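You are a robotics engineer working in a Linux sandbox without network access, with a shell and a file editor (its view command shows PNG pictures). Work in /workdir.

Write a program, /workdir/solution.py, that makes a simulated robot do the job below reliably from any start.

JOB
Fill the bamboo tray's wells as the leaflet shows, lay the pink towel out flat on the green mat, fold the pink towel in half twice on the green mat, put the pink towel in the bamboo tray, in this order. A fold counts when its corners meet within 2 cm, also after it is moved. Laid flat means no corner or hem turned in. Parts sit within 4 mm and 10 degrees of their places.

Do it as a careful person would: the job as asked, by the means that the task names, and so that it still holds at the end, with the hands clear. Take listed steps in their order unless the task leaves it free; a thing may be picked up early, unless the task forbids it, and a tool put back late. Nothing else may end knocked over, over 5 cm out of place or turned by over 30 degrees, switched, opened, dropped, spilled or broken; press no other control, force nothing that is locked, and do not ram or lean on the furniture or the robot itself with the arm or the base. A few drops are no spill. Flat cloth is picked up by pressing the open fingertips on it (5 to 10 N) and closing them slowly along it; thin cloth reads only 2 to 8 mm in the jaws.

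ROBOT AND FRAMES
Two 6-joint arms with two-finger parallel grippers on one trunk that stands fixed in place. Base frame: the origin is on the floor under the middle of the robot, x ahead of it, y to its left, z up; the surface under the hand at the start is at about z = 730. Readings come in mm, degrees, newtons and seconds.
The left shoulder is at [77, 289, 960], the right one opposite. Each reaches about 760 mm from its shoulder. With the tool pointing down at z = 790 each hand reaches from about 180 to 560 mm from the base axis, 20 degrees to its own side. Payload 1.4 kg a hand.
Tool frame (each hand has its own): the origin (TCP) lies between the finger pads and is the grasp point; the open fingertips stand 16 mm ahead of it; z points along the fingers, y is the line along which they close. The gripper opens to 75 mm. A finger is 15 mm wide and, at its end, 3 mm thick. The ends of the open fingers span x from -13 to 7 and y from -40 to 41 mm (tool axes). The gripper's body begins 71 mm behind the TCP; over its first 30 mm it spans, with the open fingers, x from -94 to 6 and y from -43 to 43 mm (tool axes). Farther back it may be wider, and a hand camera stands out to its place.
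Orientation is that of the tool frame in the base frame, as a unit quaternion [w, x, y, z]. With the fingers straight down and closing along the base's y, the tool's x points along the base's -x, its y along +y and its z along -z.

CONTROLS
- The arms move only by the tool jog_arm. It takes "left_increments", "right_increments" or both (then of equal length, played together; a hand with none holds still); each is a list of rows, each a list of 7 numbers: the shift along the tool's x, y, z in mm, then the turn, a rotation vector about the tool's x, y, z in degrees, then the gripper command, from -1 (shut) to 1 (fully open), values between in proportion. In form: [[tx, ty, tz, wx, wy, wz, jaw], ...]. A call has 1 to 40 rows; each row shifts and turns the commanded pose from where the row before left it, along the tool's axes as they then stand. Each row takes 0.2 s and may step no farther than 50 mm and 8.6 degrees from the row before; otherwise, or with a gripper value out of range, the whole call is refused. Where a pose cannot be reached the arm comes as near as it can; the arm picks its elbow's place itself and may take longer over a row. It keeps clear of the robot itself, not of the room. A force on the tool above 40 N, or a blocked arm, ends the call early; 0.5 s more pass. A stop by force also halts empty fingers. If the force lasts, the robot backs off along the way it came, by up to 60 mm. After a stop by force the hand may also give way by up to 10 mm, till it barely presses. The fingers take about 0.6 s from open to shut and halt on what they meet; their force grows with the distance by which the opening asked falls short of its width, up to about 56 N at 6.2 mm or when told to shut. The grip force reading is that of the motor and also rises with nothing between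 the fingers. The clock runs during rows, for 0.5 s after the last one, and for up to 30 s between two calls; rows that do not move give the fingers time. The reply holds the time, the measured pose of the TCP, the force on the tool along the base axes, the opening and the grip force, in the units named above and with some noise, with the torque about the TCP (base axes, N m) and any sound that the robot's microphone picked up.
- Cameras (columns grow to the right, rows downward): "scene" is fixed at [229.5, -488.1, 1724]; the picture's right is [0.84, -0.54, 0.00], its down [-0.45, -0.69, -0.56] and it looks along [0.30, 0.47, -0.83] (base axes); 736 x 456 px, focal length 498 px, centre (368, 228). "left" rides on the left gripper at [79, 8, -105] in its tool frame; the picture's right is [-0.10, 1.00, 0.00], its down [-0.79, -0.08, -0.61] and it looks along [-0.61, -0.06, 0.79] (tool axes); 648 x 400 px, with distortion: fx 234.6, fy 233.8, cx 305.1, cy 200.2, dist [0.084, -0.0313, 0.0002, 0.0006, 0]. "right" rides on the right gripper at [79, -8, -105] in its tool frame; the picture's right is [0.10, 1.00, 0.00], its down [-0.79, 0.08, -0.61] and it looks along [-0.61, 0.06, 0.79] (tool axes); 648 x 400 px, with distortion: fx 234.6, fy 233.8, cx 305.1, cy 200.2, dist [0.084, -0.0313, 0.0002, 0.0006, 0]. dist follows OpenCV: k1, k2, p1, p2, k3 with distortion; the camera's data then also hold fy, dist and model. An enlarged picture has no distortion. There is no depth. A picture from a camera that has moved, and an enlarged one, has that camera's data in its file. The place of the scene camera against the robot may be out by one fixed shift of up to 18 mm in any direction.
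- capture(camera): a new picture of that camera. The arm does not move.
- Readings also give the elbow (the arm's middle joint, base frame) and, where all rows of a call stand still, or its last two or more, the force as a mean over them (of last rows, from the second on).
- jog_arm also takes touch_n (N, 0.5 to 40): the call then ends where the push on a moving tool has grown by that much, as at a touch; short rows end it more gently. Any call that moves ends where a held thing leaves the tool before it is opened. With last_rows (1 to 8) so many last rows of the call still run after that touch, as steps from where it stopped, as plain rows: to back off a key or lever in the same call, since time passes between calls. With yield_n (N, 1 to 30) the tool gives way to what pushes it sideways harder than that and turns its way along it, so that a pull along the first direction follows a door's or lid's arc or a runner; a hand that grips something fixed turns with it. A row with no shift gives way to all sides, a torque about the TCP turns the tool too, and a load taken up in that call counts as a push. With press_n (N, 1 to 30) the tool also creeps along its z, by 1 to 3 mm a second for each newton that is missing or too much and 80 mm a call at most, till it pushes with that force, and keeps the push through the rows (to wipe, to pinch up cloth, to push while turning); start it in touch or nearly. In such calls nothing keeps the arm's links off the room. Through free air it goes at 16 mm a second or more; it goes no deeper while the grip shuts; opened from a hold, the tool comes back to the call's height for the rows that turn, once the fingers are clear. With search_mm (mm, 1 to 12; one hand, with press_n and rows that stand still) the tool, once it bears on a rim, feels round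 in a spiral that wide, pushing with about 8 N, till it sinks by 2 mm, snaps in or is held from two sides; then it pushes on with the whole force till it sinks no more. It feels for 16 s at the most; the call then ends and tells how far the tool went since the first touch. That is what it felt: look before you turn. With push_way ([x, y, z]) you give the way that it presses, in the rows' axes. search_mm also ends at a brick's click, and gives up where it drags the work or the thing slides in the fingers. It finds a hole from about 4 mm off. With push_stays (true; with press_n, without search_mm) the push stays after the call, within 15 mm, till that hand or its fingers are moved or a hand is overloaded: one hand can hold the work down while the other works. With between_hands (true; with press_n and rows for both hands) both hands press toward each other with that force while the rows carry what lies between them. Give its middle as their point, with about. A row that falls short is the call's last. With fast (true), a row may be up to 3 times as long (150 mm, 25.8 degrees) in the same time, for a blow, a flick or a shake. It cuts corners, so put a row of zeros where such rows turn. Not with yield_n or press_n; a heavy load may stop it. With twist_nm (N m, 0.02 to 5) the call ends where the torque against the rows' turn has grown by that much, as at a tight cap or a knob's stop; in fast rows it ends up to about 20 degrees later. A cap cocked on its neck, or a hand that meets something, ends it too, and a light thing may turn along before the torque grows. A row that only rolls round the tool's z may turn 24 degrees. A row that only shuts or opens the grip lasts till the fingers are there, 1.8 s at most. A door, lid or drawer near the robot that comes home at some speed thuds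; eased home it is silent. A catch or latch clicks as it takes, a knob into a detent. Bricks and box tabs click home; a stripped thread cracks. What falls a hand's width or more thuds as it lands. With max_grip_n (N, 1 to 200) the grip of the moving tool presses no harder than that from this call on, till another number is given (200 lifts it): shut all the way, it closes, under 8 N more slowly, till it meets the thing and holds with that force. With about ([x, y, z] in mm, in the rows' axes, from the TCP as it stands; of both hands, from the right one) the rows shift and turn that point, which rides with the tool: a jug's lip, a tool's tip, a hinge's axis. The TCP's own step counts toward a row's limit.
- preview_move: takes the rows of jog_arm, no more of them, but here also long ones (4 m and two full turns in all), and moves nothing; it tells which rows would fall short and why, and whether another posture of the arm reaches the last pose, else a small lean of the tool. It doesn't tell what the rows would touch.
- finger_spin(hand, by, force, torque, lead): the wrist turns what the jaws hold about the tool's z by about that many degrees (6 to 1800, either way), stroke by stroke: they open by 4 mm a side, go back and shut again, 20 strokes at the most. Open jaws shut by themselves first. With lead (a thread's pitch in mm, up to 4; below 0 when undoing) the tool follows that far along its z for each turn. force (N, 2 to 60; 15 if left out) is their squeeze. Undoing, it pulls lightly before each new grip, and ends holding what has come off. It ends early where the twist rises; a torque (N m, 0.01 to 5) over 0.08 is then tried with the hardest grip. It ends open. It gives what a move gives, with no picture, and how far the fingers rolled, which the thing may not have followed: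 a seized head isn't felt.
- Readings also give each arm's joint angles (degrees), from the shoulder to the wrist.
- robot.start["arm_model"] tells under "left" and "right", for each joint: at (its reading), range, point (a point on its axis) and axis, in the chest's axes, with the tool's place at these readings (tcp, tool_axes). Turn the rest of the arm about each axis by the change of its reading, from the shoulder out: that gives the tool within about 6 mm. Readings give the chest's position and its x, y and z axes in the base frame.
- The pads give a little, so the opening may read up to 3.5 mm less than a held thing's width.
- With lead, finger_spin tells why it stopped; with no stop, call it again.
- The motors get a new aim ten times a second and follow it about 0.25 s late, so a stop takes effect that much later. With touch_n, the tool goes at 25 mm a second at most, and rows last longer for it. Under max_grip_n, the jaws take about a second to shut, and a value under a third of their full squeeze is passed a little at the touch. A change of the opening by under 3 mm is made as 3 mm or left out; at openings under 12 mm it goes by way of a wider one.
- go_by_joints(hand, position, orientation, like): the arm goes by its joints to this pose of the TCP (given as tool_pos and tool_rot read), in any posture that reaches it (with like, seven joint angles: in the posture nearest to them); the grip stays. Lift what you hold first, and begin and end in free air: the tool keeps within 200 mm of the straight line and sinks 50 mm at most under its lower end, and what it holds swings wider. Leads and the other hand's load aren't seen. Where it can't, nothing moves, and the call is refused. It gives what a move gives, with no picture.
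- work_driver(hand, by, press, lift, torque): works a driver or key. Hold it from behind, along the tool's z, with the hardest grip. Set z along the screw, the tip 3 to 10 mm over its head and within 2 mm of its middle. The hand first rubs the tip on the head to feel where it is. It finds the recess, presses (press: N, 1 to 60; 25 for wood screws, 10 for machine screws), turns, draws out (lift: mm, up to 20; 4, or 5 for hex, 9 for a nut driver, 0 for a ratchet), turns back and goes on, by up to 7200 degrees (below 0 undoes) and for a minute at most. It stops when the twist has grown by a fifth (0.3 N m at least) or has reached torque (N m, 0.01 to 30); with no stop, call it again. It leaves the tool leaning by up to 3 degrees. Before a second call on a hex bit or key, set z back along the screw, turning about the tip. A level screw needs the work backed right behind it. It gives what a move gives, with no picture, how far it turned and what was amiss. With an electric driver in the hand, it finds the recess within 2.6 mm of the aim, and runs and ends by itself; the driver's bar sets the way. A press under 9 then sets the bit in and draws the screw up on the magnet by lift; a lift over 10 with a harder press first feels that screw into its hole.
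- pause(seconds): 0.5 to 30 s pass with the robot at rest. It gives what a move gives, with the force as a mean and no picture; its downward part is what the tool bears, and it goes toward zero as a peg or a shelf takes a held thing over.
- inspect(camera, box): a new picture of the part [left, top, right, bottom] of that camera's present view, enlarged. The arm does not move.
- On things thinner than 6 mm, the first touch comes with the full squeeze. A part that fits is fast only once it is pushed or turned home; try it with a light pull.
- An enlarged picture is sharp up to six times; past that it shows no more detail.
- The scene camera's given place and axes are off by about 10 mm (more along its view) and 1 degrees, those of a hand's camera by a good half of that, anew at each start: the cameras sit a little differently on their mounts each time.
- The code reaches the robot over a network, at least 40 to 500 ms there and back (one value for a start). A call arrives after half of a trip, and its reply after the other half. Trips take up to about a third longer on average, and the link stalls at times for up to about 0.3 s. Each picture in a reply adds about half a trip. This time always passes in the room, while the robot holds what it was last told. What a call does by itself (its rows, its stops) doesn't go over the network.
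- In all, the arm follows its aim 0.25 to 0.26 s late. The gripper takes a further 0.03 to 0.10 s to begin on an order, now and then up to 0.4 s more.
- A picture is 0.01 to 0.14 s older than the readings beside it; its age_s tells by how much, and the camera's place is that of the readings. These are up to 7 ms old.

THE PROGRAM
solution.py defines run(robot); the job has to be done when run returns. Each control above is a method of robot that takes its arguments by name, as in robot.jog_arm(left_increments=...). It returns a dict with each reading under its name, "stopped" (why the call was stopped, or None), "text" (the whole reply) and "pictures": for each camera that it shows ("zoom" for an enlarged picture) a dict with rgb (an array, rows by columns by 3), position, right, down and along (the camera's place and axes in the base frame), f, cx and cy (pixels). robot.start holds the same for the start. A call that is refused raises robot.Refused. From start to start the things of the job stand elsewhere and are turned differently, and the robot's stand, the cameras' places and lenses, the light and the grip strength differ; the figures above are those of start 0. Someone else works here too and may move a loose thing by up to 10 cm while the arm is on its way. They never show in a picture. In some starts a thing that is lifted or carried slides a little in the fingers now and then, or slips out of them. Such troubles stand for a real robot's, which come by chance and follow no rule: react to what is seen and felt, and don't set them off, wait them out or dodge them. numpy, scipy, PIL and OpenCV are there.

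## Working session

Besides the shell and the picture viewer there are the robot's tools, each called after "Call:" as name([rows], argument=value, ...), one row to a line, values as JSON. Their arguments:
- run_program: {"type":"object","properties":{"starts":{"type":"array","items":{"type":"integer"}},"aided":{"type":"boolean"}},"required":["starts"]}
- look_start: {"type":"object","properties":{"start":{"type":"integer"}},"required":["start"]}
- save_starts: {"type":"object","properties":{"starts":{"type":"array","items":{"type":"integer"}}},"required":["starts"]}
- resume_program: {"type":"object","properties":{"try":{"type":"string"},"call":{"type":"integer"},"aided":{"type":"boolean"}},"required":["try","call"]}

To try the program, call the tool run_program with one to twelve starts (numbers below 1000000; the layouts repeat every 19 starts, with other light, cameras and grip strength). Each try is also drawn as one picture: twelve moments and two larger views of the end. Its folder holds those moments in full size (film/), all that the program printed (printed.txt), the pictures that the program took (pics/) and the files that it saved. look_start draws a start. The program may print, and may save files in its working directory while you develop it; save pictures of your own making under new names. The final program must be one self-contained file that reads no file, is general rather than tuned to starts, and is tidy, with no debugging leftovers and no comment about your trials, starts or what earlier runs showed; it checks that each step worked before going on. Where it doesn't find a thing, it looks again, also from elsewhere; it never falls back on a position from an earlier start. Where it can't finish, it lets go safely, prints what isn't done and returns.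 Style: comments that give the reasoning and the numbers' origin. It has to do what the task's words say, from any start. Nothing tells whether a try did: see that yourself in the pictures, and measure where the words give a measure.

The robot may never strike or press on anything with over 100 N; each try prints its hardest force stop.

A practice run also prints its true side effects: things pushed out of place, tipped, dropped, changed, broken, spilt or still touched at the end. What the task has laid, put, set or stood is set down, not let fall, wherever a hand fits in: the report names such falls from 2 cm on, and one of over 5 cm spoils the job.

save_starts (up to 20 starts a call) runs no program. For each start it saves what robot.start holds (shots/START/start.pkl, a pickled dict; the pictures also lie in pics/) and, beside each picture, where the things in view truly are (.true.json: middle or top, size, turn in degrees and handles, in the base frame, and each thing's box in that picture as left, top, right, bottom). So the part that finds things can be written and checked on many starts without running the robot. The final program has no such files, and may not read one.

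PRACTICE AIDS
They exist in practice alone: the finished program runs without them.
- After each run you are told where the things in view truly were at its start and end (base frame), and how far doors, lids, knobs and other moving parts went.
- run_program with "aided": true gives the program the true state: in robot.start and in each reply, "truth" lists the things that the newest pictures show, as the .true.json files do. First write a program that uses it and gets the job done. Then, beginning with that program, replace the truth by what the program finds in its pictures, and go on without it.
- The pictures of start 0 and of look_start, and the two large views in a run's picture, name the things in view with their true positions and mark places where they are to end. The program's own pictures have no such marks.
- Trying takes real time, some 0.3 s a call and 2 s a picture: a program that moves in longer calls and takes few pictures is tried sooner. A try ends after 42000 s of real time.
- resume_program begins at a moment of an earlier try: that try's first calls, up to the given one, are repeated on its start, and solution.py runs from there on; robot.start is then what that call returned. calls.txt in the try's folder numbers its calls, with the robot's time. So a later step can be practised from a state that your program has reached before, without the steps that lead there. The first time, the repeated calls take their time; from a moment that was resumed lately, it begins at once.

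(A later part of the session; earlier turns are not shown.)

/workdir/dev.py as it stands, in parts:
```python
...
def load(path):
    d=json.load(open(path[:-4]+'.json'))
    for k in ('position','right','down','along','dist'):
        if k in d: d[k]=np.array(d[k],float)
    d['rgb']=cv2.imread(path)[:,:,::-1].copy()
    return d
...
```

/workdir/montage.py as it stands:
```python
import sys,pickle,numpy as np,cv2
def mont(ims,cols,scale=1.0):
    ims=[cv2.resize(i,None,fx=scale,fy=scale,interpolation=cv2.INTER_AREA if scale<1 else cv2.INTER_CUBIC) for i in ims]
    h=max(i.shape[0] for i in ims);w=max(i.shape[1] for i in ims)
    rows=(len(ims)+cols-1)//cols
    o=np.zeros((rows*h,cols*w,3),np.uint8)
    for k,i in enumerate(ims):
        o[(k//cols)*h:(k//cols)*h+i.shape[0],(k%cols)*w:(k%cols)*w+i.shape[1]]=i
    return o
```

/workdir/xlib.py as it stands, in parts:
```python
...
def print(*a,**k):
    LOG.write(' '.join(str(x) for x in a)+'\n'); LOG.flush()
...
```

```bash
cd /workdir; cat p4_parts.py
```

```text
# ---------------------------------------------------------------------------------------------
# Seeing the parts. They are known by their bodies' colours, since glare can bleach their tops.
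# ---------------------------------------------------------------------------------------------

def is_milky(rgb):
    red, blue, light = chroma(rgb)
    return ramp(red, -0.12, -0.05) * ramp(abs(blue + 0.08), 0.26, 0.16) * ramp(
        red, 0.28, 0.2) * ramp(light, 45, 70)


def is_red(rgb):
    red, blue, _ = chroma(rgb)
    return ramp(red, 0.6, 0.85) * ramp(blue, -0.55, -0.35)


def is_blue(rgb):
    red, blue, light = chroma(rgb)
    return ramp(red, 0.0, -0.1) * ramp(blue, 0.12, 0.22) * ramp(light, 30, 50)


def is_yellow(rgb):
    red, blue, _ = chroma(rgb)
    return ramp(red, 0.58, 0.45) * ramp(blue, -0.8, -1.05)


def is_mauve(rgb):
    """Purple to pink, as the bamboo's glow makes the block's sides."""
    red, blue, light = chroma(rgb)
    return ramp(red, -0.02, 0.05) * ramp(blue, 0.0, 0.08) * ramp(light, 25, 40)


def is_purple(rgb):
    red, blue, _ = chroma(rgb)
    return is_mauve(rgb) * ramp(blue, 0.1, 0.17) * ramp(blue - 0.45 * red, 0.0, 0.07)


# In the leaflet's order, which is also that of the wells. `levels` are (height above the foot,
# radius) of slices that have the part's colour, and `width` is that of its top. It is gripped at
# the height `hold` with the force `grip`: a bottle by its cap, the fingertips ending 4 mm or more
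# above its shoulder, and the block low and firmly, so that a push on its foot cannot tilt it.
Part = collections.namedtuple("Part", "name colour levels width hold grip square")
PARTS = (Part("base coat", is_milky, ((74, 5), (58, 5), (43, 7)), 16, 62, 25, False),
         Part("colour coat", is_red, ((23, 11),), 16, 62, 25, False),
         Part("gloss coat", is_blue, ((25, 11),), 16, 62, 25, False),
         Part("nail oil", is_yellow, ((16, 11),), 16, 62, 25, False),
         Part("sanding block", is_mauve, ((68, 10), (10, 11)), 25, 54, 33, True))
PART_HEIGHT, SHOULDER_HEIGHT, BLOCK_HALF = 74.0, 39.3, 12.2


def ground_at(tray, point):
    """The height of what a part would stand on here: the mat, the tray's floor or a well's."""
    u, v, _ = from_base(tray, point)
    if abs(u) > TRAY_HALF[0] or abs(v) > TRAY_HALF[1]:
        return MAT_Z
    return WELL_FLOOR_Z if v > RACK_FROM_V else TRAY_FLOOR_Z


def spot_part(calibration, pictures, part, around, radius, missed=()):
    """Roughly where the part's foot is, within `radius` of a place, and how well that fits, up to
    1: its colour in all of its slices, and not in a ring around the first of them. The leaflet's
    pictures have these colours too, so places outside the tray count less, and so do those at
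    which a look from close by has `missed` the part."""
    plan = Plan(around[:2] - radius - 30, around[:2] + radius + 30, 2)
    offsets = np.hypot(*np.mgrid[-12:13, -12:13]) * plan.cell

    def mean_in(shape, layer):
        return cv2.filter2D(np.float32(layer), -1, np.float32(shape / shape.sum()))

    total, views = 0, 0
    for picture in pictures:
        slices = [(plan.view(picture, TRAY_FLOOR_Z + height), offsets <= size)
                  for height, size in part.levels]
        seen = np.min([mean_in(disc, view.max(-1) > 0) for view, disc in slices], 0)
        seen *= length(plan.xy - picture.place[:2]) < 1.3 * (picture.place[2] - MAT_Z)
        score = np.min([mean_in(disc, part.colour(view)) for view, disc in slices], 0)
        if part.colour is is_milky:
            # Glaring wood is milky too, but has no spot that outshines three quarters of what is
            # 12 mm around it. The nail oil's white cap has one, over a yellow body.
            shine = mean_in(offsets <= 4, np.log(slices[0][0][..., 2] + 6))
            beside = [np.roll(shine, np.int32(6.5 * toward(a)[:2]), (0, 1)) for a in range(0, 360, 45)]
            score *= ramp(shine - np.sort(beside, 0)[5], 0.05, 0.6)
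            score -= 3 * mean_in(offsets <= 13, is_yellow(plan.view(picture, TRAY_FLOOR_Z + 16)))
        else:
            if part.square:  # unlike the towel it is clearly purple on top
                score *= ramp(mean_in(slices[0][1], is_purple(slices[0][0])), 0, 0.4)
            score -= mean_in(abs(offsets - 20) < 2, part.colour(slices[0][0]))
        total, views = total + seen * score, views + seen
    u, v, _ = from_base(calibration.mat, plan.points(0)).transpose(2, 0, 1)
    score = (total / (views + 0.2) * in_box(u, v, MAT_HALF[0] - 20, MAT_HALF[1] - 20)
             * (length(plan.xy - around[:2]) <= radius))
    u, v, _ = from_base(calibration.tray, plan.points(0)).transpose(2, 0, 1)
    doubts = 1 - in_box(u, v, *TRAY_HALF) + sum(length(plan.xy - place[:2]) < 45 for place in missed)
    cell = np.unravel_index((score / (1 + doubts)).argmax(), score.shape)
    foot = at_height(plan.xy[cell], 0)
    return at_height(foot, ground_at(calibration.tray, foot)), score[cell]


def fit_top(picture, part, guess, reach, yaws=(0,)):
    """The middle and turn of a part's top in an enlarged picture, within `reach` of a guess at the
    right height, and its outline's contrast: 0.5 or more for a true top. The outline goes where
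    the colour steps across each of its eight pieces and not along them; the root of each step is
    taken so that no single strong edge can win."""
    best = (guess, yaws[0], 0.0)
    for step, span in ((0.8, reach), (0.15, 0.9)):
        plan = Plan(best[0][:2] - span - 24, best[0][:2] + span + 24, step / 2)
        view = plan.view(picture, guess[2])
        view[~picture.holds(picture.project(plan.points(guess[2])))] = np.nan
        view = cv2.GaussianBlur(view, (0, 0), max(0.25 / plan.cell, 1.2))
        view = np.log(view + 25)  # steps count alike in light and in shadow
        shifts = np.arange(-span, span + 0.01, step)
        middles = best[0][:2] + np.stack(np.meshgrid(shifts, shifts), -1).reshape(-1, 1, 2)

        def steps(rim, way):
            cells = [((middles + (rim + side * step * way)[:, :2] - plan.low) / plan.cell)
                     .astype(np.float32) for side in (0.75, -0.75)]
            outer, inner = (cv2.remap(view, c[..., 1], c[..., 0], cv2.INTER_LINEAR) for c in cells)
            return np.nan_to_num(outer - inner).reshape(-1, 8, 5, 3)

        best = (*best[:2], -1.0)
        radii = np.arange(*(11.7, 12.6) if part.square else (5.6, 8.3), max(step / 2, 0.2))
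        for yaw, radius in itertools.product(yaws, radii):
            if part.square:
                out = np.repeat([toward(yaw + 90 * k) for k in range(4)], 10, 0)
                rim = radius * out + np.cross(Z, out) * np.tile(np.linspace(-10, 10, 10), 4)[:, None]
            else:
                out = np.array([toward(angle) for angle in range(0, 360, 9)])
                rim = radius * out
            across, along = length(steps(rim, out).mean(2)), length(steps(rim, np.cross(Z, out)))
            score = np.sqrt(np.maximum(across - along.mean(2), 0)).mean(1)
            if score.max() > best[2]:
                best = (at_height(middles[score.argmax(), 0], guess[2]), yaw, score.max())
        if step > 0.5:
            contrast = best[2]
            yaws = best[1] + np.arange(-3, 3.1, 0.5) if part.square else yaws
    return best[0], best[1], contrast


def part_edges(part):
    """Points and tangents, five to a piece, of the level edges that a hand's camera sees on a part
    in its jaws; the foot is the origin and x points to the camera. The first set tells best where
    the part is along the pads, the second how far it has slid."""
    if part.square:  # the near edge of its foot; the far edge of its top
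        return [straight((x, -8, z), (x, 8, z), -X, 0.79)
                for x, z in ((BLOCK_HALF, 0), (-BLOCK_HALF, PART_HEIGHT))]
    # The rim of the glass foot and the cap's lower end; with them, the white ring on its top.
    low = np.vstack([np.roll(circle(z * Z, radius, count), seen // 2, 0)[:seen]
                     for z, radius, count, seen in ((0.2, 13.8, 76, 30), (39.3, 8, 38, 15))])
    return low, np.vstack([low, circle(PART_HEIGHT * Z, 6.9, 30)])


def edge_contrast(picture, part, points, tangents):
    """For each piece of five points, the root of how much more the colour changes across it than
    along it, in 1.2 mm. For the block only purple counts, as the rack's edges run beside its own."""
    per_mm = picture.focal[0] / 160  # a held part is about 160 mm from the camera
    view = cv2.GaussianBlur(picture.rgb, (0, 0), 0.3 * per_mm)
    view = np.dstack([ramp(chroma(view)[1], -0.1, 0.4)] * 3) if part.square else np.log(view + 25)
    pixels = picture.project(points)
    way = unit(picture.project(points + tangents) - pixels)
    right, down = (cv2.remap(cv2.Sobel(view, -1, *order) * per_mm * 1.2 / 8,
                             *np.float32(pixels).transpose(2, 0, 1), cv2.INTER_LINEAR)
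                   for order in ((1, 0), (0, 1)))
    across, along = ((right * a + down * b).reshape(len(points), -1, 5, 3)
                     for a, b in ((way[..., 1:], -way[..., :1]), (way[..., :1], way[..., 1:])))
    return np.sqrt(np.maximum(length(across.mean(2)) - length(along).mean(2), 0))


def well_of(calibration, number):
    return to_base(calibration.tray, (WELL_U[number], WELL_V, WELL_FLOOR_Z))


def shows_tray(picture):
    return picture.fitted[1:].sum() >= 25


def view_tray(rig, earlier=()):
    """A picture of the tray from above. If the tray isn't where it was, it is found anew."""
    calibration = rig.calibration
    for _ in range(3):
        corners = to_base(calibration.tray, [(u, v, PARTS_TOP) for u in (-110, 0, 110)
                                             for v in (-150, 0, 165)])
        pictures = [look_over(rig, corners, earlier)]
        if shows_tray(pictures[0]):
            return pictures[0]
        pictures.append(look_over(rig, corners, [*earlier, *pictures]))
        refit_tray(rig, pictures)
    raise Trouble("the tray cannot be made out")


def find_parts(rig, seated, views):
    """The feet of all five parts; those in `seated` are in their wells. At least so many views
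    are taken, and more until every other part has been seen."""
    calibration, pictures = rig.calibration, []
    for _ in range(4):
        pictures.append(view_tray(rig, pictures))
        spots = [(well_of(calibration, number), 1) if number in seated
                 else spot_part(calibration, pictures, part, at_height(calibration.tray, 0), 260, rig.missed[number])
                 for number, part in enumerate(PARTS)]
        spots = dev_spots(rig, spots)  # DEV
        if len(pictures) >= views and min(s for _, s in spots) > (0.3 if len(pictures) == 1 else 0.2):
            feet = [foot for foot, _ in spots]
            rig.standing = [(*from_base(calibration.tray, foot)[:2], 18, 18) for foot in feet]
            return feet
    raise Trouble("not all of the parts can be seen standing")


# ---------------------------------------------------------------------------------------------
# Filling the wells
# ---------------------------------------------------------------------------------------------

PADS = vec(-3, 0, 0)  # the middle of the pads, which goes on a part's axis
CARRY_GAP = 34  # under a carried part: more than it can slide before it leaves the fingers
# Outer corners of a finger (x, thickness, z in tool axes), which widens like a wedge from its end.
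FINGER_POINTS = np.array([(x, thick, z) for z, back, thick in ((16, -13, 3), (8, -20, 5.5), (0, -28, 8), (-20, -46, 14))
                          for x in (back, back / 2, 0, 7)], float)


def part_pose(part, foot, axes):
    return foot + part.hold * Z - axes @ PADS, axes


def finger_points(pose, opening):
    finger = FINGER_POINTS + Y * opening / 2
    return pose[0] + np.vstack([finger, finger * (1, -1, 1)]) @ pose[1].T


def finger_gap(pose, opening, cylinders):
    """The least distance between the fingers and upright cylinders (foot, radius, height)."""
    points = finger_points(pose, opening)
    return min(np.maximum(length((points - foot)[:, :2]) - radius, points[:, 2] - foot[2] - height).min()
               for foot, radius, height in cylinders)


def plan_grasp(rig, number, feet, yaw):
    """The hand, its axes at the part, and its turn on the way to the well. The part stays upright,
    so one pitch has to reach both places; and it is turned no more than it must be."""
    part, foot, well = PARTS[number], feet[number], well_of(rig.calibration, number)
    others = [(feet[k], radius, height) for k in range(len(PARTS)) if k != number
              for radius, height in ((17 if PARTS[k].square else 9, PART_HEIGHT), (15, SHOULDER_HEIGHT))]
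    square_up = wrap(rig.calibration.tray[2] - yaw, 90) if part.square else 0
    options = []
    for hand in HANDS:
        radial = bearing(well - ARM_BASE[hand])
        for heading, pitch, spin in itertools.product(
                yaw + np.arange(0, 360, 90 if part.square else 15), range(-20, 41, 5),
                (0, 90, -90) if part.square else (0, 40, -40)):
            cost = (abs(pitch - 5) + abs(wrap(heading - radial)) / 6 + 2 * abs(spin)
                    + length(well - ARM_BASE[hand]) / 10)
            options.append((cost, hand, heading, pitch, spin + square_up))
    for _, hand, heading, pitch, spin in sorted(options):
        axes = attitude(heading, pitch)
        ends = [(foot, axes, part.width + 26), (well, turn(Z * spin) @ axes, part.width + 9)]
        if all(rig.room(hand, *part_pose(part, point + up * Z, held)) > 2
               and finger_gap(part_pose(part, point, held), opening, others) > 1.5
               for point, held, opening in ends for up in (0, 119 - part.hold)):
            return hand, axes, spin
    raise Trouble(f"no hand can take the {part.name} to its well")


def way_to_well(tray, start, number, others):
    """Places for a carried part's foot up to the front of its well. It goes round the others
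    just above the tray's floor, and over them only if it must."""
    gate = to_base(tray, (WELL_U[number], WELL_V - 48, 0))
    others = np.array(others) * (1, 1, 0)
    nodes = np.vstack([start * (1, 1, 0), gate] + [circle(foot, 48, 8)[:, 0] for foot in others])
    legs = nodes[None] - nodes[:, None]
    costs = length(legs) + 1e-3
    for foot in others:
        along = np.clip(((foot - nodes[:, None]) * legs).sum(-1) / costs**2, 0, 1)
        costs[length(nodes[:, None] + along[..., None] * legs - foot) < 41] = np.inf
    _, before = csgraph.dijkstra(costs, indices=1, return_predecessors=True)
    if before[0] < 0:
        return [at_height(point, PARTS_TOP + CARRY_GAP) for point in (start, to_base(tray, (WELL_U[number], WELL_V, 0)))]
    node, way = 0, [nodes[0]]
    while node != 1:
        way += [*np.linspace(nodes[node], nodes[before[node]], 2 + int(costs[node, before[node]] / 15))[1:]]
        node = before[node]
    u, v, _ = from_base(tray, way).T
    from_walls = np.min([TRAY_HALF[0] - abs(u), v + TRAY_HALF[1], RACK_FROM_V - v], 0)
    return [at_height(point, RACK_Z + CARRY_GAP - (RACK_Z - TRAY_FLOOR_Z) * ramp(gap, 26, 46))
            for point, gap in zip(way, from_walls)]


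def sight_part(rig, hand, part, foot):
    """Looks at a part close before the open hand, and gives its foot and its turn; None if it or
    the tray has been moved away, or if it doesn't stand upright."""
    picture = rig.look(hand)
    rough, score = spot_part(rig.calibration, [picture], part, foot, 30)
    note("sight", part.name, rough - foot, score, picture.fitted)  # DEV
    rough, score = dev_spots(rig, [(rough, score)], PARTS.index(part))[0]  # DEV
    if score < 0.15 or not shows_tray(picture):
        return None
    # The dot on a cap has the body's colour and may pass for a body that stands farther off, so
    # the top is also sought where the part was seen before.
    yaws = rig.calibration.tray[2] + np.arange(-45, 45, 5 if part.square else 90)
    tops = np.array([rough, foot] if length(rough - foot) > 8 else [rough]) + PART_HEIGHT * Z
    top, yaw, contrast = max((fit_top(rig.close_up(picture, circle(top, 36, 8)[:, 0], 0), part, top, 12, yaws)
                              for top in tops), key=lambda fit: fit[2])
    note("top", top - rough, yaw, contrast)  # DEV
    return (top - PART_HEIGHT * Z, yaw) if contrast > 0.42 else None


def press_down(rig, hand, force, openings, **options):
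    """Lets the hand creep straight down till it presses with that force, a row for each opening."""
    down = [round(float(k), 3) for k in -rig.pose(hand)[1][2]]
    return rig.grip({hand: openings}, press_n=force, push_way=down, **options)


HELD_BOX = (205, 70, 405, 275)  # holds all of a gripped part


class Held:
    """A part that a hand has just gripped where it stood; the pads have centred and squared it."""

    def __init__(self, rig, hand, part, foot):
        self.rig, self.hand, self.part = rig, hand, part
        place, axes = rig.pose(hand)
        self.foot_in_tool = (foot - place) @ axes * (1, 0, 1)
        self.heading = bearing(axes[:, 1]) - 90
        self.pitch = math.degrees(math.atan2(-axes[2, 0], -axes[2, 2]))
        # A bottle's faint edges tell its place about as well as the look before the grip did.
        self.edges = part_edges(part)
        self.follow(self.snap(), self.edges[0], X, (-7, 7), 1 if part.square else 0.5)

    def snap(self):
        picture = self.rig.snap(self.hand, HELD_BOX)
        keep("held", picture)  # DEV
        return picture

    def follow(self, picture, edges, way, limits, trust=1.0, least=0.0):
        """Finds how far the part's edges lie off along a way (in the axes of part_edges) and takes
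        that into account, unless it is less than `least`."""
        place, axes = picture.tool
        near = unit(at_height(axes[:, 0], 0))
        upright = np.stack([near, np.cross(Z, near), Z], 1)
        offsets = np.arange(*limits, 0.25)
        shifts = (offsets[:, None, None] * way + np.array([-Y, 0 * Y, Y])).reshape(-1, 1, 3)
        points = place + axes @ self.foot_in_tool + (shifts + edges[:, 0]) @ upright.T
        score = edge_contrast(picture, self.part, points, edges[:, 1] @ upright.T).mean(1)
        score = score.reshape(-1, 3).max(1)
        offset = offsets[np.argmax(score - 0.004 * abs(offsets))]
        note("follow", way, offset, score.max())  # DEV
        if score.max() > 0.3 and abs(offset) >= least:
            self.foot_in_tool = self.foot_in_tool + trust * offset * (upright @ way) @ axes

    def check(self):
        """Follows what has happened to the lifted part: it may slide, and the soft block may also
        tilt, which moves its foot along the pads. False if the part has slipped out."""
        if self.is_there():
            picture = self.snap()
            self.follow(picture, self.edges[1], -Z, (-6, 31), least=4.5)
            if self.part.square:
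                self.follow(picture, self.edges[0], X, (-12, 12))
        return self.is_there()

    def foot(self):
        place, axes = self.rig.pose(self.hand)
        return place + axes @ self.foot_in_tool

    def pose(self, foot, heading):
        axes = attitude(heading, self.pitch)
        return foot - axes @ self.foot_in_tool, axes

    def is_there(self):
        give = 11 if self.part.square else 3.5  # foam reads thinner the harder it is held
        return -give < self.rig.width[self.hand] - self.part.width < 3


def take_part(rig, number, feet):
    """Grips a part by its top. Gives it as Held, with the heading that it needs at its well; None
    if it was not where it had been seen."""
    part, calibration = PARTS[number], rig.calibration
    yaw = calibration.tray[2]
    for _ in range(3):
        planned, planned_yaw = feet[number], yaw
        hand, axes, spin = plan_grasp(rig, number, feet, yaw)
        note("plan", part.name, hand, bearing(-axes[:, 0]), math.degrees(math.asin(-axes[2, 0])), spin)  # DEV
        rig.travel({hand: part_pose(part, planned + (114 - part.hold) * Z, axes), other(hand): rest_pose(other(hand))},
                   {hand: part.width + 26}, rest=2)
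        seen = sight_part(rig, hand, part, planned)
        if seen is None:
            rig.missed[number].append(planned)
            return None
        feet[number], yaw = seen[0], seen[1] if part.square else yaw
        if length(feet[number] - planned) < 10 and abs(yaw - planned_yaw) < 8:
            break
    else:
        return None
    axes, in_tray = turn(Z * (yaw - planned_yaw)) @ axes, from_base(calibration.tray, feet[number])
    if not rig.move({hand: [part_pose(part, feet[number] + up * Z, axes) for up in (96 - part.hold, 0)]}, 70, rest=1):
        return None
    # A finger that met the cap first would tip the bottle, so the hand is centred once more.
    picture = rig.look(hand)
    feet[number] = to_base(calibration.tray, in_tray)
    note("centre", picture.fitted, (rig.pose(hand)[0] - part_pose(part, feet[number], axes)[0]) @ axes)  # DEV
    rig.settle({hand: part_pose(part, feet[number], axes)}, within=1.5, tries=2)
    rig.grip({hand: [part.width + 8, 0]}, rest=1, max_grip_n=part.grip)
    held = Held(rig, hand, part, feet[number])
    dev_held(rig, held, "gripped", look=True)  # DEV
    return (held, held.heading + spin) if held.is_there() else None


def lower_part(rig, held, number, heading, along):
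    """Brings the foot down to the mouth of its well, `along` mm off in the pads' direction. Coming
    down in steps takes out what friction has left, on the side where it will stay."""
    def above(height):
        return held.pose(at_height(well_of(rig.calibration, number), RACK_Z + height)
                         + along * toward(heading), heading)

    for height in (10, 7, 4.5, 3, 2):
        rig.move({held.hand: [above(height)]}, 30, rest=1)
        if height == 7:
            rig.look(held.hand)
        if height < 5 and length((rig.pose(held.hand)[0] - above(0)[0])[:2]) < 0.9:
            break
    rig.move({held.hand: [above(-3)]}, 30, rest=1)


def sink_part(rig, held, number, heading):
    """Lowers the held part into its well, aiming by pictures of the rack. True once it is in.
    A bottle has 1.5 mm all round and its rounded foot finds the way from 1 mm more; the pads centre
    it between them but not along them, so if it lands on the rim it is tried a step farther along.
    The block has only 1 mm and a sharp edge, but is held firmly enough to feel its way in."""
    hand, square = held.hand, held.part.square

    def depth():
        return RACK_Z - held.foot()[2]

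    for along in (0, 0, -2.3, 2.3) if square else (0, -2.3, 2.3, -4.6, 4.6, 0):
        above = at_height(well_of(rig.calibration, number), RACK_Z + CARRY_GAP)
        rig.move({hand: [held.pose(above, heading)]}, 80, rest=2)
        if not shows_tray(rig.look(hand)) or not held.check():
            return False
        dev_held(rig, held, "hover", number, look=True)  # DEV
        heading += wrap(rig.calibration.tray[2] - heading, 90) * square
        lower_part(rig, held, number, heading, along)
        before = -math.inf
        while before + 3 < depth() < RACK_Z - WELL_FLOOR_Z - 2:
            before = depth()
            press_down(rig, hand, 3, [0] * 10)
            dev_held(rig, held, f"pressed {along}", number)  # DEV
        if square and depth() < 8:
            press_down(rig, hand, 3, [0] * 6, search_mm=5)
            rig.calibration.loosen_tray(6)
            dev_held(rig, held, f"pressed search", number)  # DEV
        if depth() >= 12:
            return held.is_there()
        rig.calibration.loosen_tray(2)
        rig.shift({hand: (depth() + 8) * Z}, 40)
    return False


def leave_part(rig, hand, part):
    """Opens by 4 mm a side, which keeps the fingers off the next well's part, and rises clear."""
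    rig.grip({hand: max(rig.width[hand], part.width + 8)}, rest=1)
    place, axes = rig.pose(hand)
    above = at_height(place, max(place[2], PARTS_TOP + 42))
    rig.move({hand: [(above, axes)]}, 100)
    rig.grip({hand: 55}, rest=1)


def seat_part(rig, number, feet):
    """One try at taking a part to its well; it ends with the hands empty and above the parts.
    True if the part is then seen standing in its well."""
    taken = take_part(rig, number, feet)
    sunk = False
    if taken is not None:
        held, heading = taken
        start, hand = feet[number], held.hand
        way = way_to_well(rig.calibration.tray, start, number, feet[:number] + feet[number + 1:])
        stages = list(zip(way, np.linspace(held.heading, heading, len(way))))
        rig.move({hand: [held.pose(*stages[0])]}, 50, rest=1)
        if held.check():
            rig.move({hand: [held.pose(*stage) for stage in stages]}, 110)
        sunk = held.is_there() and sink_part(rig, held, number, heading)
        if not sunk and held.is_there():  # back to where it stood, to be gripped afresh
            rig.move({hand: [held.pose(*stage) for stage in stages[::-1]]}, 80, rest=1)
            if held.check():
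                rig.move({hand: [held.pose(start + 3 * Z, held.heading)]}, 40)
                press_down(rig, hand, 3, [0] * 8)
    for low in [hand for hand in HANDS if rig.pose(hand)[0][2] < PARTS_TOP + 35]:
        leave_part(rig, low, PARTS[number])
    if not sunk:
        return False
    rig.calibration.empty_wells.discard(number)
    picture = rig.look(hand)
    top = well_of(rig.calibration, number) + PART_HEIGHT * Z
    seen, _, contrast = fit_top(rig.close_up(picture, circle(top, 25, 8)[:, 0], 0), PARTS[number],
                                top, 7, [rig.calibration.tray[2]])
    note("seated?", seen - top, contrast)  # DEV
    return contrast > 0.4 and length(seen - top) < 5


def fill_wells(rig):
    seated = set()
    for number, part in enumerate(PARTS):
        for attempt in range(5):
            # In a single view glare may pass for the white base coat, and parts may hide others.
            if seat_part(rig, number, find_parts(rig, seated, 1 if number and not attempt else 2)):
                seated.add(number)
                break
            rig.calibration.empty_wells.add(number)
        else:
            raise Trouble(f"the {part.name} does not go into its well")
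```

```bash
cd /workdir; cat kv.py; cat t70.py; cat t52.py; cat off.py; python - <<'E'
import json,glob
f=sorted(glob.glob('shots/*/pics/*.true.json'))[0]
for t in json.load(open(f)) if isinstance(json.load(open(f)),list) else json.load(open(f)).values():
    if 'towel' in str(t): print(t)
E
```

```text
"""kept.pkl viewer: kv.py run [sel] [cols] [width]; sel = tag names or indices (comma list, a:b ranges)"""
import sys,pickle,glob,numpy as np,cv2
import lib
from montage import mont
def folder(s):
    g=sorted(glob.glob('/workdir/runs/*'+s)) if not s[0].isdigit() or '_' not in s else sorted(glob.glob('/workdir/runs/'+s))
    return g[-1]
def kept(s):
    out=[]
    for d in pickle.load(open(folder(s)+'/kept.pkl','rb')):
        p=lib.Picture.__new__(lib.Picture); p.__dict__.update(d); p.rgb=cv2.imdecode(d['rgb'],1).astype(np.float32); out.append(p)
    return out
def u8(a): return np.ascontiguousarray(np.clip(a,0,255).astype(np.uint8))
def save(name,rgb): cv2.imwrite('/workdir/v/'+name+'.png',u8(rgb)[:,:,::-1])
def tr(p,name,key='centre'):
    for t in p.truth or []:
        if t['name']==name and key in t: return np.array(t[key])
def label(im,text):
    im=u8(im); cv2.putText(im,text,(4,16),0,0.55,(0,0,0),3); cv2.putText(im,text,(4,16),0,0.55,(255,255,0),1); return im
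def select(K,sel):
    idx=[]
    for s in sel.split(','):
        if ':' in s: idx+=list(range(len(K)))[slice(*[int(x) if x else None for x in s.split(':')])]
        elif s.lstrip('-').isdigit(): idx.append(int(s)%len(K))
        else: idx+=[i for i,p in enumerate(K) if p.tag.startswith(s)]
    return sorted(set(idx))
if __name__=='__main__':
    K=kept(sys.argv[1])
    if len(sys.argv)<3: print(' '.join(f'{i}:{p.tag}#{p.n}' for i,p in enumerate(K))); sys.exit()
    idx=select(K,sys.argv[2]); cols=int(sys.argv[3]) if len(sys.argv)>3 else 3; w=int(sys.argv[4]) if len(sys.argv)>4 else 500
    save('a',mont([label(cv2.resize(K[i].rgb,None,fx=w/K[i].rgb.shape[1],fy=w/K[i].rgb.shape[1],interpolation=cv2.INTER_AREA),f'{i} {K[i].tag} #{K[i].n}') for i in idx],cols))
"""montage of the gate's pictures, rectified, with true corners"""
import sys,glob,pickle,cv2,numpy as np
from lib import *
from off import *
tiles=[]
for f in sorted(sum((glob.glob(f'runs/{r}_*/kept.pkl') for r in sys.argv[1:]),[])):
    for k in pickle.load(open(f,'rb')):
        if k['tag']!='gap': continue
        rgb=cv2.imdecode(k['rgb'],1)
        t=cv2.resize(rgb[...,::-1],None,fx=260/rgb.shape[0],fy=260/rgb.shape[0],interpolation=cv2.INTER_AREA)
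        t=np.ascontiguousarray(t[:, (t.shape[1]-260)//2:(t.shape[1]+260)//2]) if t.shape[1]>=260 else cv2.copyMakeBorder(t,0,0,0,260-t.shape[1],0)
        cv2.putText(t,f.split('/')[1][2:].replace('start','')+f" {k['n']}",(3,14),0,0.5,(0,0,0),2)
        tiles.append(t)
while len(tiles)%6: tiles.append(np.zeros((260,260,3),np.uint8))
cv2.imwrite('v/a.png',np.vstack([np.hstack(tiles[i:i+6]) for i in range(0,len(tiles),6)]))
print(len(tiles))
import kv,cv2,numpy as np,sys,glob
from lib import *
from montage import mont
def corners_apart(picture, corner, along):
    cell = 0.25
    out, aside = np.mgrid[-50:22:cell, -50:22:cell]
    points = corner + out[..., None] * along + aside[..., None] * np.cross(Z, along)
    view = picture.colours(points)
    light = np.log(view[..., 1] + 10)
    sharp = np.hypot(*(ndimage.gaussian_filter(light, np.roll((1.5, 6), k), np.roll((1, 0), k))
                       - ndimage.gaussian_filter(light, np.roll((4, 6), k), np.roll((1, 0), k)) for k in (0, 1)))
    low = picture.colours(points - 2 * LAYER * Z)
    def cloth(v):
        v=cv2.GaussianBlur(v,(0,0),1.5)
        return ndimage.binary_opening((is_pink(v) > 0.3) | ((v[...,0]>240)&(v[...,2]>=v[...,1])),iterations=3)
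    pink=cloth(view)
    thr=K*np.median(sharp[pink])
    labels,_=ndimage.label(ndimage.binary_erosion(pink & (sharp < thr),iterations=2,border_value=1))
    face=labels==1+np.bincount(labels[:80,:80].ravel(),minlength=2)[1:].argmax()
    top=np.unravel_index(np.argmax(np.where(face,out+aside,-999)),face.shape)
    ahead=cloth(low)&(out>=out[top])&(aside>=aside[top])
    d=np.hypot(out-out[top],aside-aside[top])
    return (d*ahead).max(),view,face,top,sharp/thr
K=float(sys.argv[2]); ims=[]
for f in sorted(sum((glob.glob(f'runs/{r}_*') for r in sys.argv[1].split(',')),[])):
    for p in kv.kept(f[5:]):
        if p.tag=='zT':
            mat=p.state[Calibration.MAT]; C=to_base(mat,kv.tr(p,'pink towel','own_corners')-at_height(kv.tr(p,'green mat','top'),0))
            al=p.along; c=at_height(C.mean(0),MAT_Z+24+5*(p.hand=='right'))+4*al+4*np.cross(Z,al)
            mx=max(length((a-b)[:2]) for a in C for b in C)
            g,view,face,top,sh=corners_apart(p,c,al)
            v=kv.u8((view/255)**.7*255); v[sh>1]=v[sh>1]//2; v[face&~ndimage.binary_erosion(face)]=(0,255,0); cv2.circle(v,(int(top[1]),int(top[0])),3,(255,0,0),-1)
            ims.append(kv.label(cv2.resize(v[::-1,::-1],(240,240),interpolation=cv2.INTER_AREA),f'{f[14:]}{p.hand[0]} {g:.1f} / {mx:.1f}'))
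kv.save('a',mont(ims,7))
"""offline rig and cloth from a run"""
import pickle,numpy as np,lib
from lib import *
from kv import kept,folder
def rig_at(run,call):
    S=pickle.load(open(folder(run)+'/states.pkl','rb')); st=dict(S[max(k for k in S if k<=call)])
    rig=Rig.__new__(Rig); rig.calibration=Calibration.__new__(Calibration); rig.calibration.__dict__.update(st.pop('cal')); rig.__dict__.update(st); return rig
def cloth_of(p):
    c=Cloth.__new__(Cloth); c.outline=p.outline; c.area=p.area; c.z=p.outline[0,2]; c.mat=p.state[Calibration.MAT].copy(); return c
def cloth_at(run,call): return cloth_of([p for p in kept(run) if p.tag=='cloth' and p.n<=call][-1])
lib.BITE=[32,(44,54),42]
[{'name': 'base coat bottle', 'centre': [485.0, -305.0, 772.0], 'size': [31.0, 31.0, 74.0], 'yaw': -90.0, 'tilt': 0, 'foot_top_z': [735.0, 809.0], 'box': [92, 206, 130, 241]}, {'name': 'colour coat bottle', 'centre': [420.0, -255.0, 772.0], 'size': [31.0, 31.0, 74.0], 'yaw': -90.0, 'tilt': 0, 'foot_top_z': [735.0, 809.0], 'box': [90, 175, 133, 212]}, {'name': 'gloss coat bottle', 'centre': [355.0, -205.0, 772.0], 'size': [31.0, 31.0, 74.0], 'yaw': -90.0, 'tilt': 0, 'foot_top_z': [735.0, 809.0], 'box': [86, 137, 135, 173]}, {'name': 'nail oil bottle', 'centre': [490.0, -205.0, 772.0], 'size': [31.0, 31.0, 74.0], 'yaw': -90.0, 'tilt': 0, 'foot_top_z': [735.0, 809.0], 'box': [147, 200, 178, 236]}, {'name': 'sanding block', 'centre': [350.0, -303.0, 772.0], 'size': [25.0, 25.0, 75.0], 'yaw': -90.0, 'tilt': 0, 'foot_top_z': [735.0, 810.0], 'box': [15, 145, 81, 184]}, {'name': 'pink towel', 'centre': [453.0, 241.0, 753.0], 'corners': [[350.0, 171.0, 733.0], [558.0, 184.0, 749.0], [616.0, 284.0, 733.0], [413.0, 319.0, 733.0]], 'top_z': 801.0, 'own_corners': [[498.0, 336.0, 733.0], [398.0, 247.0, 733.0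], [350.0, 171.0, 733.0], [616.0, 284.0, 733.0]], 'lies_open': 0.3, 'box': [335, 94, 455, 217]}, {'name': 'green mat', 'top': [560.0, 65.0, 730.0], 'size': [880.0, 600.0], 'yaw': 90.0}, {'name': 'bamboo tray', 'top': [424.0, -255.0, 735.0], 'size': [190.0, 267.0], 'yaw': -90.0}, {'name': 'swatch stick', 'centre': [524.0, -468.0, 748.0], 'size': [136.0, 17.0, 5.0], 'yaw': 89.0, 'tilt': 0, 'foot_top_z': [745.0, 750.0], 'box': [32, 232, 92, 245]}, {'name': 'swatch stick', 'centre': [558.0, -468.0, 748.0], 'size': [136.0, 17.0, 5.0], 'yaw': 90.0, 'tilt': 0, 'foot_top_z': [745.0, 750.0], 'box': [46, 242, 103, 254]}, {'name': 'bamboo tray', 'centre': [450.0, -255.0, 743.0], 'size': [200.0, 330.0, 26.0], 'yaw': -90.0, 'tilt': 0, 'foot_top_z': [730.0, 756.0], 'box': [-2, 95, 205, 262]}, {'name': 'swatch stick', 'centre': [592.0, -468.0, 748.0], 'size': [136.0, 17.0, 5.0], 'yaw': 91.0, 'tilt': 0, 'foot_top_z': [745.0, 750.0], 'box': [59, 251, 114, 263]}]
```

```bash
cd /workdir; cat p3_move.py
```

```text
# ---------------------------------------------------------------------------------------------
# Moving. All poses here are true ones; the calibration turns them into the robot's own.
# ---------------------------------------------------------------------------------------------

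# How far friction leaves each joint behind its command, measured on moves through free air.
LAG = vec(0.08, 0.28, 0.2, 0.42, 0.35, 0.42)
ROW_SECONDS, ROWS_A_CALL = 0.2, 40
FULL_OPENING = 75.0
PARTS_TOP = 816.0  # no part stands higher, in the tray or in its well
# The hand's bulk in tool axes, from the job's text: fingertips, the corners of the gripper's
# body with its rails, the camera, and the wrist's motors.
HAND_POINTS = np.array(
    [(x, y, 16) for x in (-13, 7) for y in (-12, 12)]
    + [(x, y, z) for x in (-94, 6) for y in (-55, 55) for z in (-71, -101)]
    + [(x, y, z) for x in (62, 102) for y in (-28, 28) for z in (-85, -128)]
    + [(-44 + x, y, -180) for x, y in ((-70, 0), (70, 0), (0, -70), (0, 70))], float)


def eased(count):
    """`count` fractions up to 1 that speed up over the first two rows and slow down over the last
    three, so that the soft joints do not overshoot and what hangs in the hand does not swing."""
    k = np.arange(count)
    speed = np.minimum(1, np.minimum((k + 1) / 2.5, (count - k) / 3.5))
    return np.cumsum(speed) / speed.sum()


class Rig:
    """The robot, with what is known about it and the table."""

    def __init__(self, robot):
        self.robot = robot
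        self.calibration = Calibration(robot.start)
        self.leaflet = None
        self.standing = [(0, 0, *TRAY_HALF)]  # where parts stand in the tray: u, v and half sizes
        self.missed = collections.defaultdict(list)  # for each part, where it was sought in vain
        self.joints, self.width, self.jaw, self.aim = {}, {}, {}, {}
        self._read(robot.start)
        for hand in HANDS:
            self.aim[hand] = self.joints[hand]
            self.jaw[hand] = min(self.width[hand] + 0.5, FULL_OPENING)

    def _read(self, reply):
        self.reply = reply
        for hand in HANDS:
            if hand + "_tool_pos" in reply:
                self.joints[hand] = inverse(hand, vec(*reply[hand + "_tool_pos"]),
                                            from_quaternion(reply[hand + "_tool_rot"]))
                self.width[hand] = reply[hand + "_width"]

    def pose(self, hand):
        return forward(hand, self.joints[hand] + self.calibration.offsets(hand))

    def joints_for(self, hand, place, axes):
        return inverse(hand, place, axes) - self.calibration.offsets(hand)

    def room(self, hand, place, axes):
        """How freely the hand can take this pose: the least of its joints' room (degrees) and of
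        half its distance (mm) from the things around. Below zero it can't."""
        q = self.joints_for(hand, place, axes)
        if joint_room(q) < 0:
            return joint_room(q)
        points = place + HAND_POINTS @ axes.T
        # The robot keeps its hands off the beam by its own readings, and 11 mm farther than here.
        read_place, read_axes = forward(hand, q)
        both = np.vstack([points, read_place + HAND_POINTS @ read_axes.T - 11 * X])
        gaps = [np.maximum(both[:, 0] - BEAM_FRONT - 15, both[:, 2] - BEAM_TOP - 10).min(),
                points[4:12, 2].min() - MAT_Z - 8, points[12:, 2].min() - MAT_Z - 25]
        # It does not keep the camera off the shoulder and the upper arm, 55 mm in radius.
        upper_arm = UPPER_ARM * (turn(Z * q[0]) @ turn(Y * q[1]))[:, 2]
        from_shoulder = points - ARM_BASE[hand]
        part = np.clip(from_shoulder @ upper_arm / UPPER_ARM**2, 0, 1)
        gaps.append(length(from_shoulder - part[:, None] * upper_arm).min() - 80)
        if self.leaflet is not None:
            # It leans back by about 25 degrees and is 265 mm high; 15 mm are kept from it.
            u, v, z = from_base(self.leaflet, points).T
            gaps.append(np.max([0.4 * (z - MAT_Z) - u, abs(v) - LEAFLET_HALF,
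                                z - MAT_Z - 265], 0).min() - 15)
        u, v, z = from_base(self.calibration.tray, points[4:]).T
        for at_u, at_v, half_u, half_v, top in [(0, 0, *TRAY_HALF, RACK_Z)] + [
                (*box, PARTS_TOP) for box in self.standing]:
            gaps.append(np.max([abs(u - at_u) - half_u, abs(v - at_v) - half_v, z - top], 0).min() - 6)
        return min(joint_room(q), min(gaps) / 2)

    def _rows(self, hand, joint_rows, openings):
        """jog_arm rows that lead the joints through these angles. Each joint is commanded ahead
        by its lag, to the side that it moves to. Also gives how far each joint last went one way."""
        before = self.joints[hand]
        lead, run = self.aim[hand] - before, np.zeros(6)
        place, axes = forward(hand, before + lead)
        rows = []
        for q, opening in zip(joint_rows, openings):
            step = q - before
            run = np.where(step * run < 0, 0, run) + step
            lead = lead + (LAG * np.sign(step) - lead) * (1 - np.exp(-abs(step) / 0.2))
            new_place, new_axes = forward(hand, q + lead)
            rows.append([*((new_place - place) @ axes), *turn_vector(axes.T @ new_axes),
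                         2 * opening / FULL_OPENING - 1])
            before, place, axes = q, new_place, new_axes
        self.aim[hand], self.jaw[hand] = before + lead, openings[-1]
        return [[round(float(number), 4) for number in row] for row in rows], run

    def play(self, joint_rows, openings=None, rest=0, **options):
        """Runs rows of joint angles for one hand or both, then `rest` still rows. `openings`
        gives a hand's opening in mm, as one number or one for each row. True if nothing stopped it."""
        rows, runs = {}, {}
        for hand, qs in joint_rows.items():
            opening = np.broadcast_to((openings or {}).get(hand, self.jaw[hand]), len(qs))
            rows[hand], runs[hand] = self._rows(hand, [*qs] + [qs[-1]] * rest,
                                                [*opening] + [opening[-1]] * rest)
        for first in range(0, len(qs) + rest, ROWS_A_CALL):
            self._read(self.robot.jog_arm(**{hand + "_increments": some[first:first + ROWS_A_CALL]
                                             for hand, some in rows.items()}, **options))
            if self.reply["stopped"]:
                break
        # The command itself is not reported. After a stop or a press it is where the hand is;
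        # otherwise a joint that has been moving shows by how much the reckoning has drifted.
        for hand, run in runs.items():
            lead, due = self.aim[hand] - self.joints[hand], LAG * np.sign(run)
            lead = np.where(abs(run) > 1, due + np.clip((lead - due) / 2, -LAG, LAG),
                            np.clip(lead, -1.5 * LAG, 1.5 * LAG))
            self.aim[hand] = self.joints[hand] + lead * (not self.reply["stopped"]
                                                         and "press_n" not in options)
        return not self.reply["stopped"]

    def move(self, paths, speed=150.0, openings=None, rest=0, **options):
        """Leads one hand or both in straight lines through lists of poses, equally many for each.
        `speed` is in mm a second; turning by a degree takes as long as going 5 mm."""
        keys = {hand: [self.pose(hand), *poses] for hand, poses in paths.items()}
        legs = np.max([[max(length(b[0] - a[0]), 5 * length(turn_vector(a[1].T @ b[1])), 1e-3)
                        for a, b in zip(poses, poses[1:])] for poses in keys.values()], 0)
        steady = legs.sum() / (speed * ROW_SECONDS)
        count = math.ceil(steady + min(2.2, 2 * steady))
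        phases = np.interp(eased(count) * legs.sum(), np.r_[0, np.cumsum(legs)],
                           range(len(legs) + 1))
        joint_rows = {hand: [] for hand in keys}
        for hand, poses in keys.items():
            for phase in phases:
                leg = min(int(phase), len(legs) - 1)
                (a, a_axes), (b, b_axes), part = poses[leg], poses[leg + 1], phase - leg
                q = self.joints_for(hand, a + part * (b - a),
                                    a_axes @ turn(part * turn_vector(a_axes.T @ b_axes)))
                if joint_room(q) < min(-3, joint_room(self.joints[hand]) - 1):
                    note("out of reach", hand, a + part * (b - a), q)  # DEV
                    raise Trouble(f"the way is out of the {hand} arm's reach")
                joint_rows[hand].append(q)
        return self.play(joint_rows, openings, rest, **options)

    def _arc(self, hand, goal, count, bulge):
        """Joint angles from here to the goal's, which always stays within reach. The way is lifted
        where it would dip below the lower of its ends, and bulges (outward, upward) in its middle."""
        start, rows = self.joints[hand], []
        floor = min(forward(hand, start)[0][2], forward(hand, goal)[0][2], 900)
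        for part in eased(count):
            q = start + part * (goal - start)
            place, axes = forward(hand, q)
            place = at_height(place, max(place[2], floor))
            rows.append(inverse(hand, place + math.sin(math.pi * part)
                                * (bulge[0] * toward(q[0]) + bulge[1] * Z), axes))
        return rows

    def travel(self, goals, openings=None, rest=1):
        """Takes empty hands to poses, each by the first way that has room, or else the roomiest."""
        ways = {}
        for hand, pose in goals.items():
            goal, options = self.joints_for(hand, *pose), []
            enough = min(0, self.room(hand, *self.pose(hand)), self.room(hand, *pose)) - 1
            for bulge in ((0, 0), (0, 60), (60, 40), (-60, 60), (120, 60), (60, 140), (-60, 140)):
                options.append((min(self.room(hand, *forward(hand, q + self.calibration.offsets(hand)))
                                    for q in self._arc(hand, goal, 20, bulge)), bulge))
                if options[-1][0] >= enough:
                    break
            if len(options) > 1: note("bulge", hand, options)  # DEV
            ways[hand] = goal, max(options)[1]
        for count in range(3, 120):
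            joint_rows, longest = {}, 0
            for hand, (goal, bulge) in ways.items():
                joint_rows[hand] = self._arc(hand, goal, count, bulge)
                poses = [forward(hand, q) for q in [self.joints[hand], *joint_rows[hand]]]
                longest = max([longest] + [max(length(b[0] - a[0]) / 44,
                                               length(turn_vector(a[1].T @ b[1])) / 6.8)
                                           for a, b in zip(poses, poses[1:])])
            if longest <= 1:  # rows stay short of jog_arm's limits, with the lead added
                break
        if not self.play(joint_rows, openings, rest):
            raise Trouble("an arm was stopped on its way: " + self.reply["stopped"])

    def settle(self, goals, within=1.0, tries=4):
        """Corrects until the readings put the fingertips within so many mm of their goals."""
        for _ in range(tries):
            off = {hand: [pose] for hand, pose in goals.items()
                   if length(self.pose(hand)[0] - pose[0]) > within}
            if not off:
                return
            self.move(off, speed=60)

    def shift(self, offsets, speed=100.0, **options):
        """Moves hands by offsets, without turning them."""
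        return self.move({hand: [(self.pose(hand)[0] + offset, self.pose(hand)[1])]
                          for hand, offset in offsets.items()}, speed, **options)

    def grip(self, openings, **options):
        """Only opens or shuts: each hand goes through its openings (mm), one a row."""
        openings = {hand: np.atleast_1d(some) for hand, some in openings.items()}
        return self.play({hand: [self.joints[hand]] * len(some) for hand, some in openings.items()},
                         openings, **options)

    def snap(self, hand, box=None):
        """A picture from a hand's camera; with `box`, that part of it enlarged."""
        if box is None:
            data = self.robot.capture(camera=hand)["pictures"][hand]
        else:
            data = self.robot.inspect(camera=hand, box=[int(b) for b in box])["pictures"]["zoom"]
        return self.calibration.take(data, hand)

    def look(self, hand):
        """A whole picture with the hand itself blacked out, placed by the edges it shows."""
        picture = self.snap(hand)
        picture.rgb[picture.hand_mask(self.width[hand])] = 0
        self.calibration.loosen_tray()
        picture.fitted = self.calibration.observe(picture)
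        keep("look", picture)  # DEV
        return picture

    def close_up(self, picture, points, margin):
        """An enlarged picture of the points, from where the whole `picture` was just taken."""
        pixels = picture.project(np.asarray(points))
        low = np.clip(pixels.min(0) - margin, 0, picture.size - 40)
        high = np.clip(pixels.max(0) + margin, low + 40, picture.size)
        close = self.snap(picture.hand, [*low, *high])
        keep("close", close)  # DEV
        return close


# ---------------------------------------------------------------------------------------------
# The first look round
# ---------------------------------------------------------------------------------------------

SIDE = {"left": 1, "right": -1}
TIPS_BOX = (195, 110, 415, 246)  # holds both open fingertips wherever the camera sits on its mount
# Views for the left hand, mirrored for the right: place, heading, pitch and roll. They are high
# above the table, on its near half, and differ in every joint so that the offsets show.
SURVEY_VIEWS = (((260, 210, 1000), 0, 8, 0), ((330, 330, 990), -50, 10, 12),
                ((300, 170, 960), 35, 5, -12), ((370, 260, 930), -10, 12, 0))
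SPARE_VIEWS = (((300, 480, 1000), -20, 12, 0), ((380, 180, 1020), 60, 15, 0))


def mirrored(hand, place, heading, pitch, roll):
    s = SIDE[hand]
    return vec(*place) * (1, s, 1), attitude(s * heading, pitch, s * roll)


def rest_pose(hand):
    """Above the near edge of the table on the hand's own side, out of the other's way."""
    return mirrored(hand, (250, 400, 980), 10, 5, 0)


def fit_best(calibration, part, spread, guesses, pictures, outline):
    """Fits the pictures from each guess of the mat's or the tray's pose. Gives, best first, how
    many points of that outline fitted and the calibration that goes with it."""
    before, fits = (calibration.state, calibration.cov), []
    for guess in guesses:
        calibration.state, calibration.cov = before[0].copy(), before[1].copy()
        calibration.forget(part, spread, guess)
        fitted = calibration.observe(*pictures)
        fits.append((fitted[outline], calibration.state, calibration.cov))
    calibration.state, calibration.cov = before
    note("fits", guesses, [int(fit[0]) for fit in fits])  # DEV
    return sorted(fits, key=lambda fit: -fit[0])


def adopt(calibration, fit, pictures):
    calibration.state, calibration.cov = fit[1:]
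    for picture in pictures:
        calibration.observe(picture)


def fit_mat(rig, pictures):
    """Finds the mat and fits it to the pictures. Uncalibrated views disagree by centimetres, so
    besides the best placement the best one square to the robot is tried, for either hand's views."""
    guesses = [find_mat(pictures, range(-20, 21, 2)), find_mat(pictures, [0])]
    guesses += [find_mat([p for p in pictures if p.hand == hand], [0]) for hand in HANDS]
    guesses = [guess for k, guess in enumerate(guesses)
               if all(length((guess - other) * (1, 1, 6)) > 30 for other in guesses[:k])]
    best = fit_best(rig.calibration, Calibration.MAT, (25, 25, 3), guesses, pictures, 0)[0]
    found = best[0] > 35 * len(pictures)  # a true fit has 60 points a picture or more
    if found:
        adopt(rig.calibration, best, pictures)
    return found


def fit_tray(rig, pictures):
    """Finds the tray anew and fits it to the pictures. The end with the wells is the one at which
    clearly more of their rims fit."""
    pose = find_tray(pictures)
    if pose is None:
        return False
    best, other = fit_best(rig.calibration, Calibration.TRAY, (15, 15, 4),
                           [pose, pose - 180 * Z], pictures, 2)
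    found = best[0] > 30 + 1.5 * other[0]
    if found:
        adopt(rig.calibration, best, pictures)
    return found


def refit_tray(rig, pictures):
    """Fits a tray that has been shifted. Its wells may be filled by now, so the end that has them
    is taken to point about as it did."""
    pose = find_tray(pictures)
    if pose is not None:
        pose[2] = rig.calibration.tray[2] + wrap(pose[2] - rig.calibration.tray[2], 180)
        best, = fit_best(rig.calibration, Calibration.TRAY, (15, 15, 4), [pose], pictures, 1)
        if best[0] > 30 * len(pictures):
            adopt(rig.calibration, best, pictures)


def survey(rig):
    """Calibrates both hands and finds the mat, the tray and the leaflet. Gives the pictures."""
    calibration = rig.calibration
    pictures, tip_views, uncalibrated = [], {hand: [] for hand in HANDS}, set(HANDS)
    for number, view in enumerate(SURVEY_VIEWS + SPARE_VIEWS, 1):
        rig.travel({hand: mirrored(hand, *view) for hand in HANDS},
                   {hand: FULL_OPENING for hand in HANDS}, rest=2)
        for hand in HANDS:
            pictures.append(rig.snap(hand))
            if hand in uncalibrated:
                tip_views[hand].append(rig.snap(hand, TIPS_BOX))
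        if number < len(SURVEY_VIEWS):
            continue
        for hand in sorted(uncalibrated):
            tips = find_fingertips(tip_views[hand])
            if tips is not None and calibration.fit_fingertips(tip_views[hand][-1], tips):
                uncalibrated.remove(hand)
        for picture in pictures:
            calibration.pose(picture)
            if picture.hand not in uncalibrated:
                picture.rgb[picture.hand_mask(FULL_OPENING)] = 0
        if not uncalibrated and fit_mat(rig, pictures) and fit_tray(rig, pictures):
            rig.leaflet = find_leaflet(pictures)
            for picture in pictures: keep("survey", picture)  # DEV
            return pictures
    raise Trouble("the fingertips, the mat or the tray could not be made out")


def other(hand):
    return HANDS[hand == "left"]


def near_other(hand, point):
    """Whether a hand over this point would come too near the other one at its rest."""
    return length((point - rest_pose(other(hand))[0])[:2]) < 230


def look_over(rig, points, earlier=(), backs=(30, 110, 190, 270), heights=(380, 310)):
    """Takes an empty hand to where its camera sees the most of the points, as steeply as it can
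    and from another side than the earlier pictures did, and gives the picture. The camera may stand
    at these distances back from the points' middle and at these heights over the mat."""
    middle, options = points.mean(0), []
    for hand in HANDS:
        radial = bearing(middle - ARM_BASE[hand])
        mount, mount_axes = rig.calibration.camera_in_tool(hand)
        for swing, back, height in itertools.product((0, -35, 35, -70, 70), backs, heights):
            eye = at_height(middle, MAT_Z + height) - back * toward(radial + swing)
            # The picture is clear of the fingers from the tool's axis to 38 degrees ahead of it.
            axes = attitude(radial + swing, math.degrees(math.atan2(back, height)) - 19)
            pose = eye - axes @ mount, axes
            if rig.room(hand, *pose) < 3 or near_other(hand, pose[0]):
                continue
            local = (points - eye) @ axes @ mount_axes
            across, down = local[:, 0] / local[:, 2], local[:, 1] / local[:, 2]
            seen = ((abs(across) < 1.1) & (down > -0.76) & ~behind_beam(points, eye)
                    & (down < np.where(abs(across) < 0.15, 0.3, -0.15)))
            fresh = min([length(eye - picture.place) for picture in earlier] + [220]) / 220
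            options.append((seen.mean() + 0.6 * fresh - back / 1000 - abs(swing) / 700
                            - length(pose[0] - rig.pose(hand)[0]) / 4000, hand, pose))
    if not options:
        raise Trouble("no camera can be brought over the place to be looked at")
    _, hand, pose = max(options, key=lambda option: option[0])
    rig.travel({hand: pose, other(hand): rest_pose(other(hand))}, {hand: FULL_OPENING}, rest=2)
    return rig.look(hand)
```

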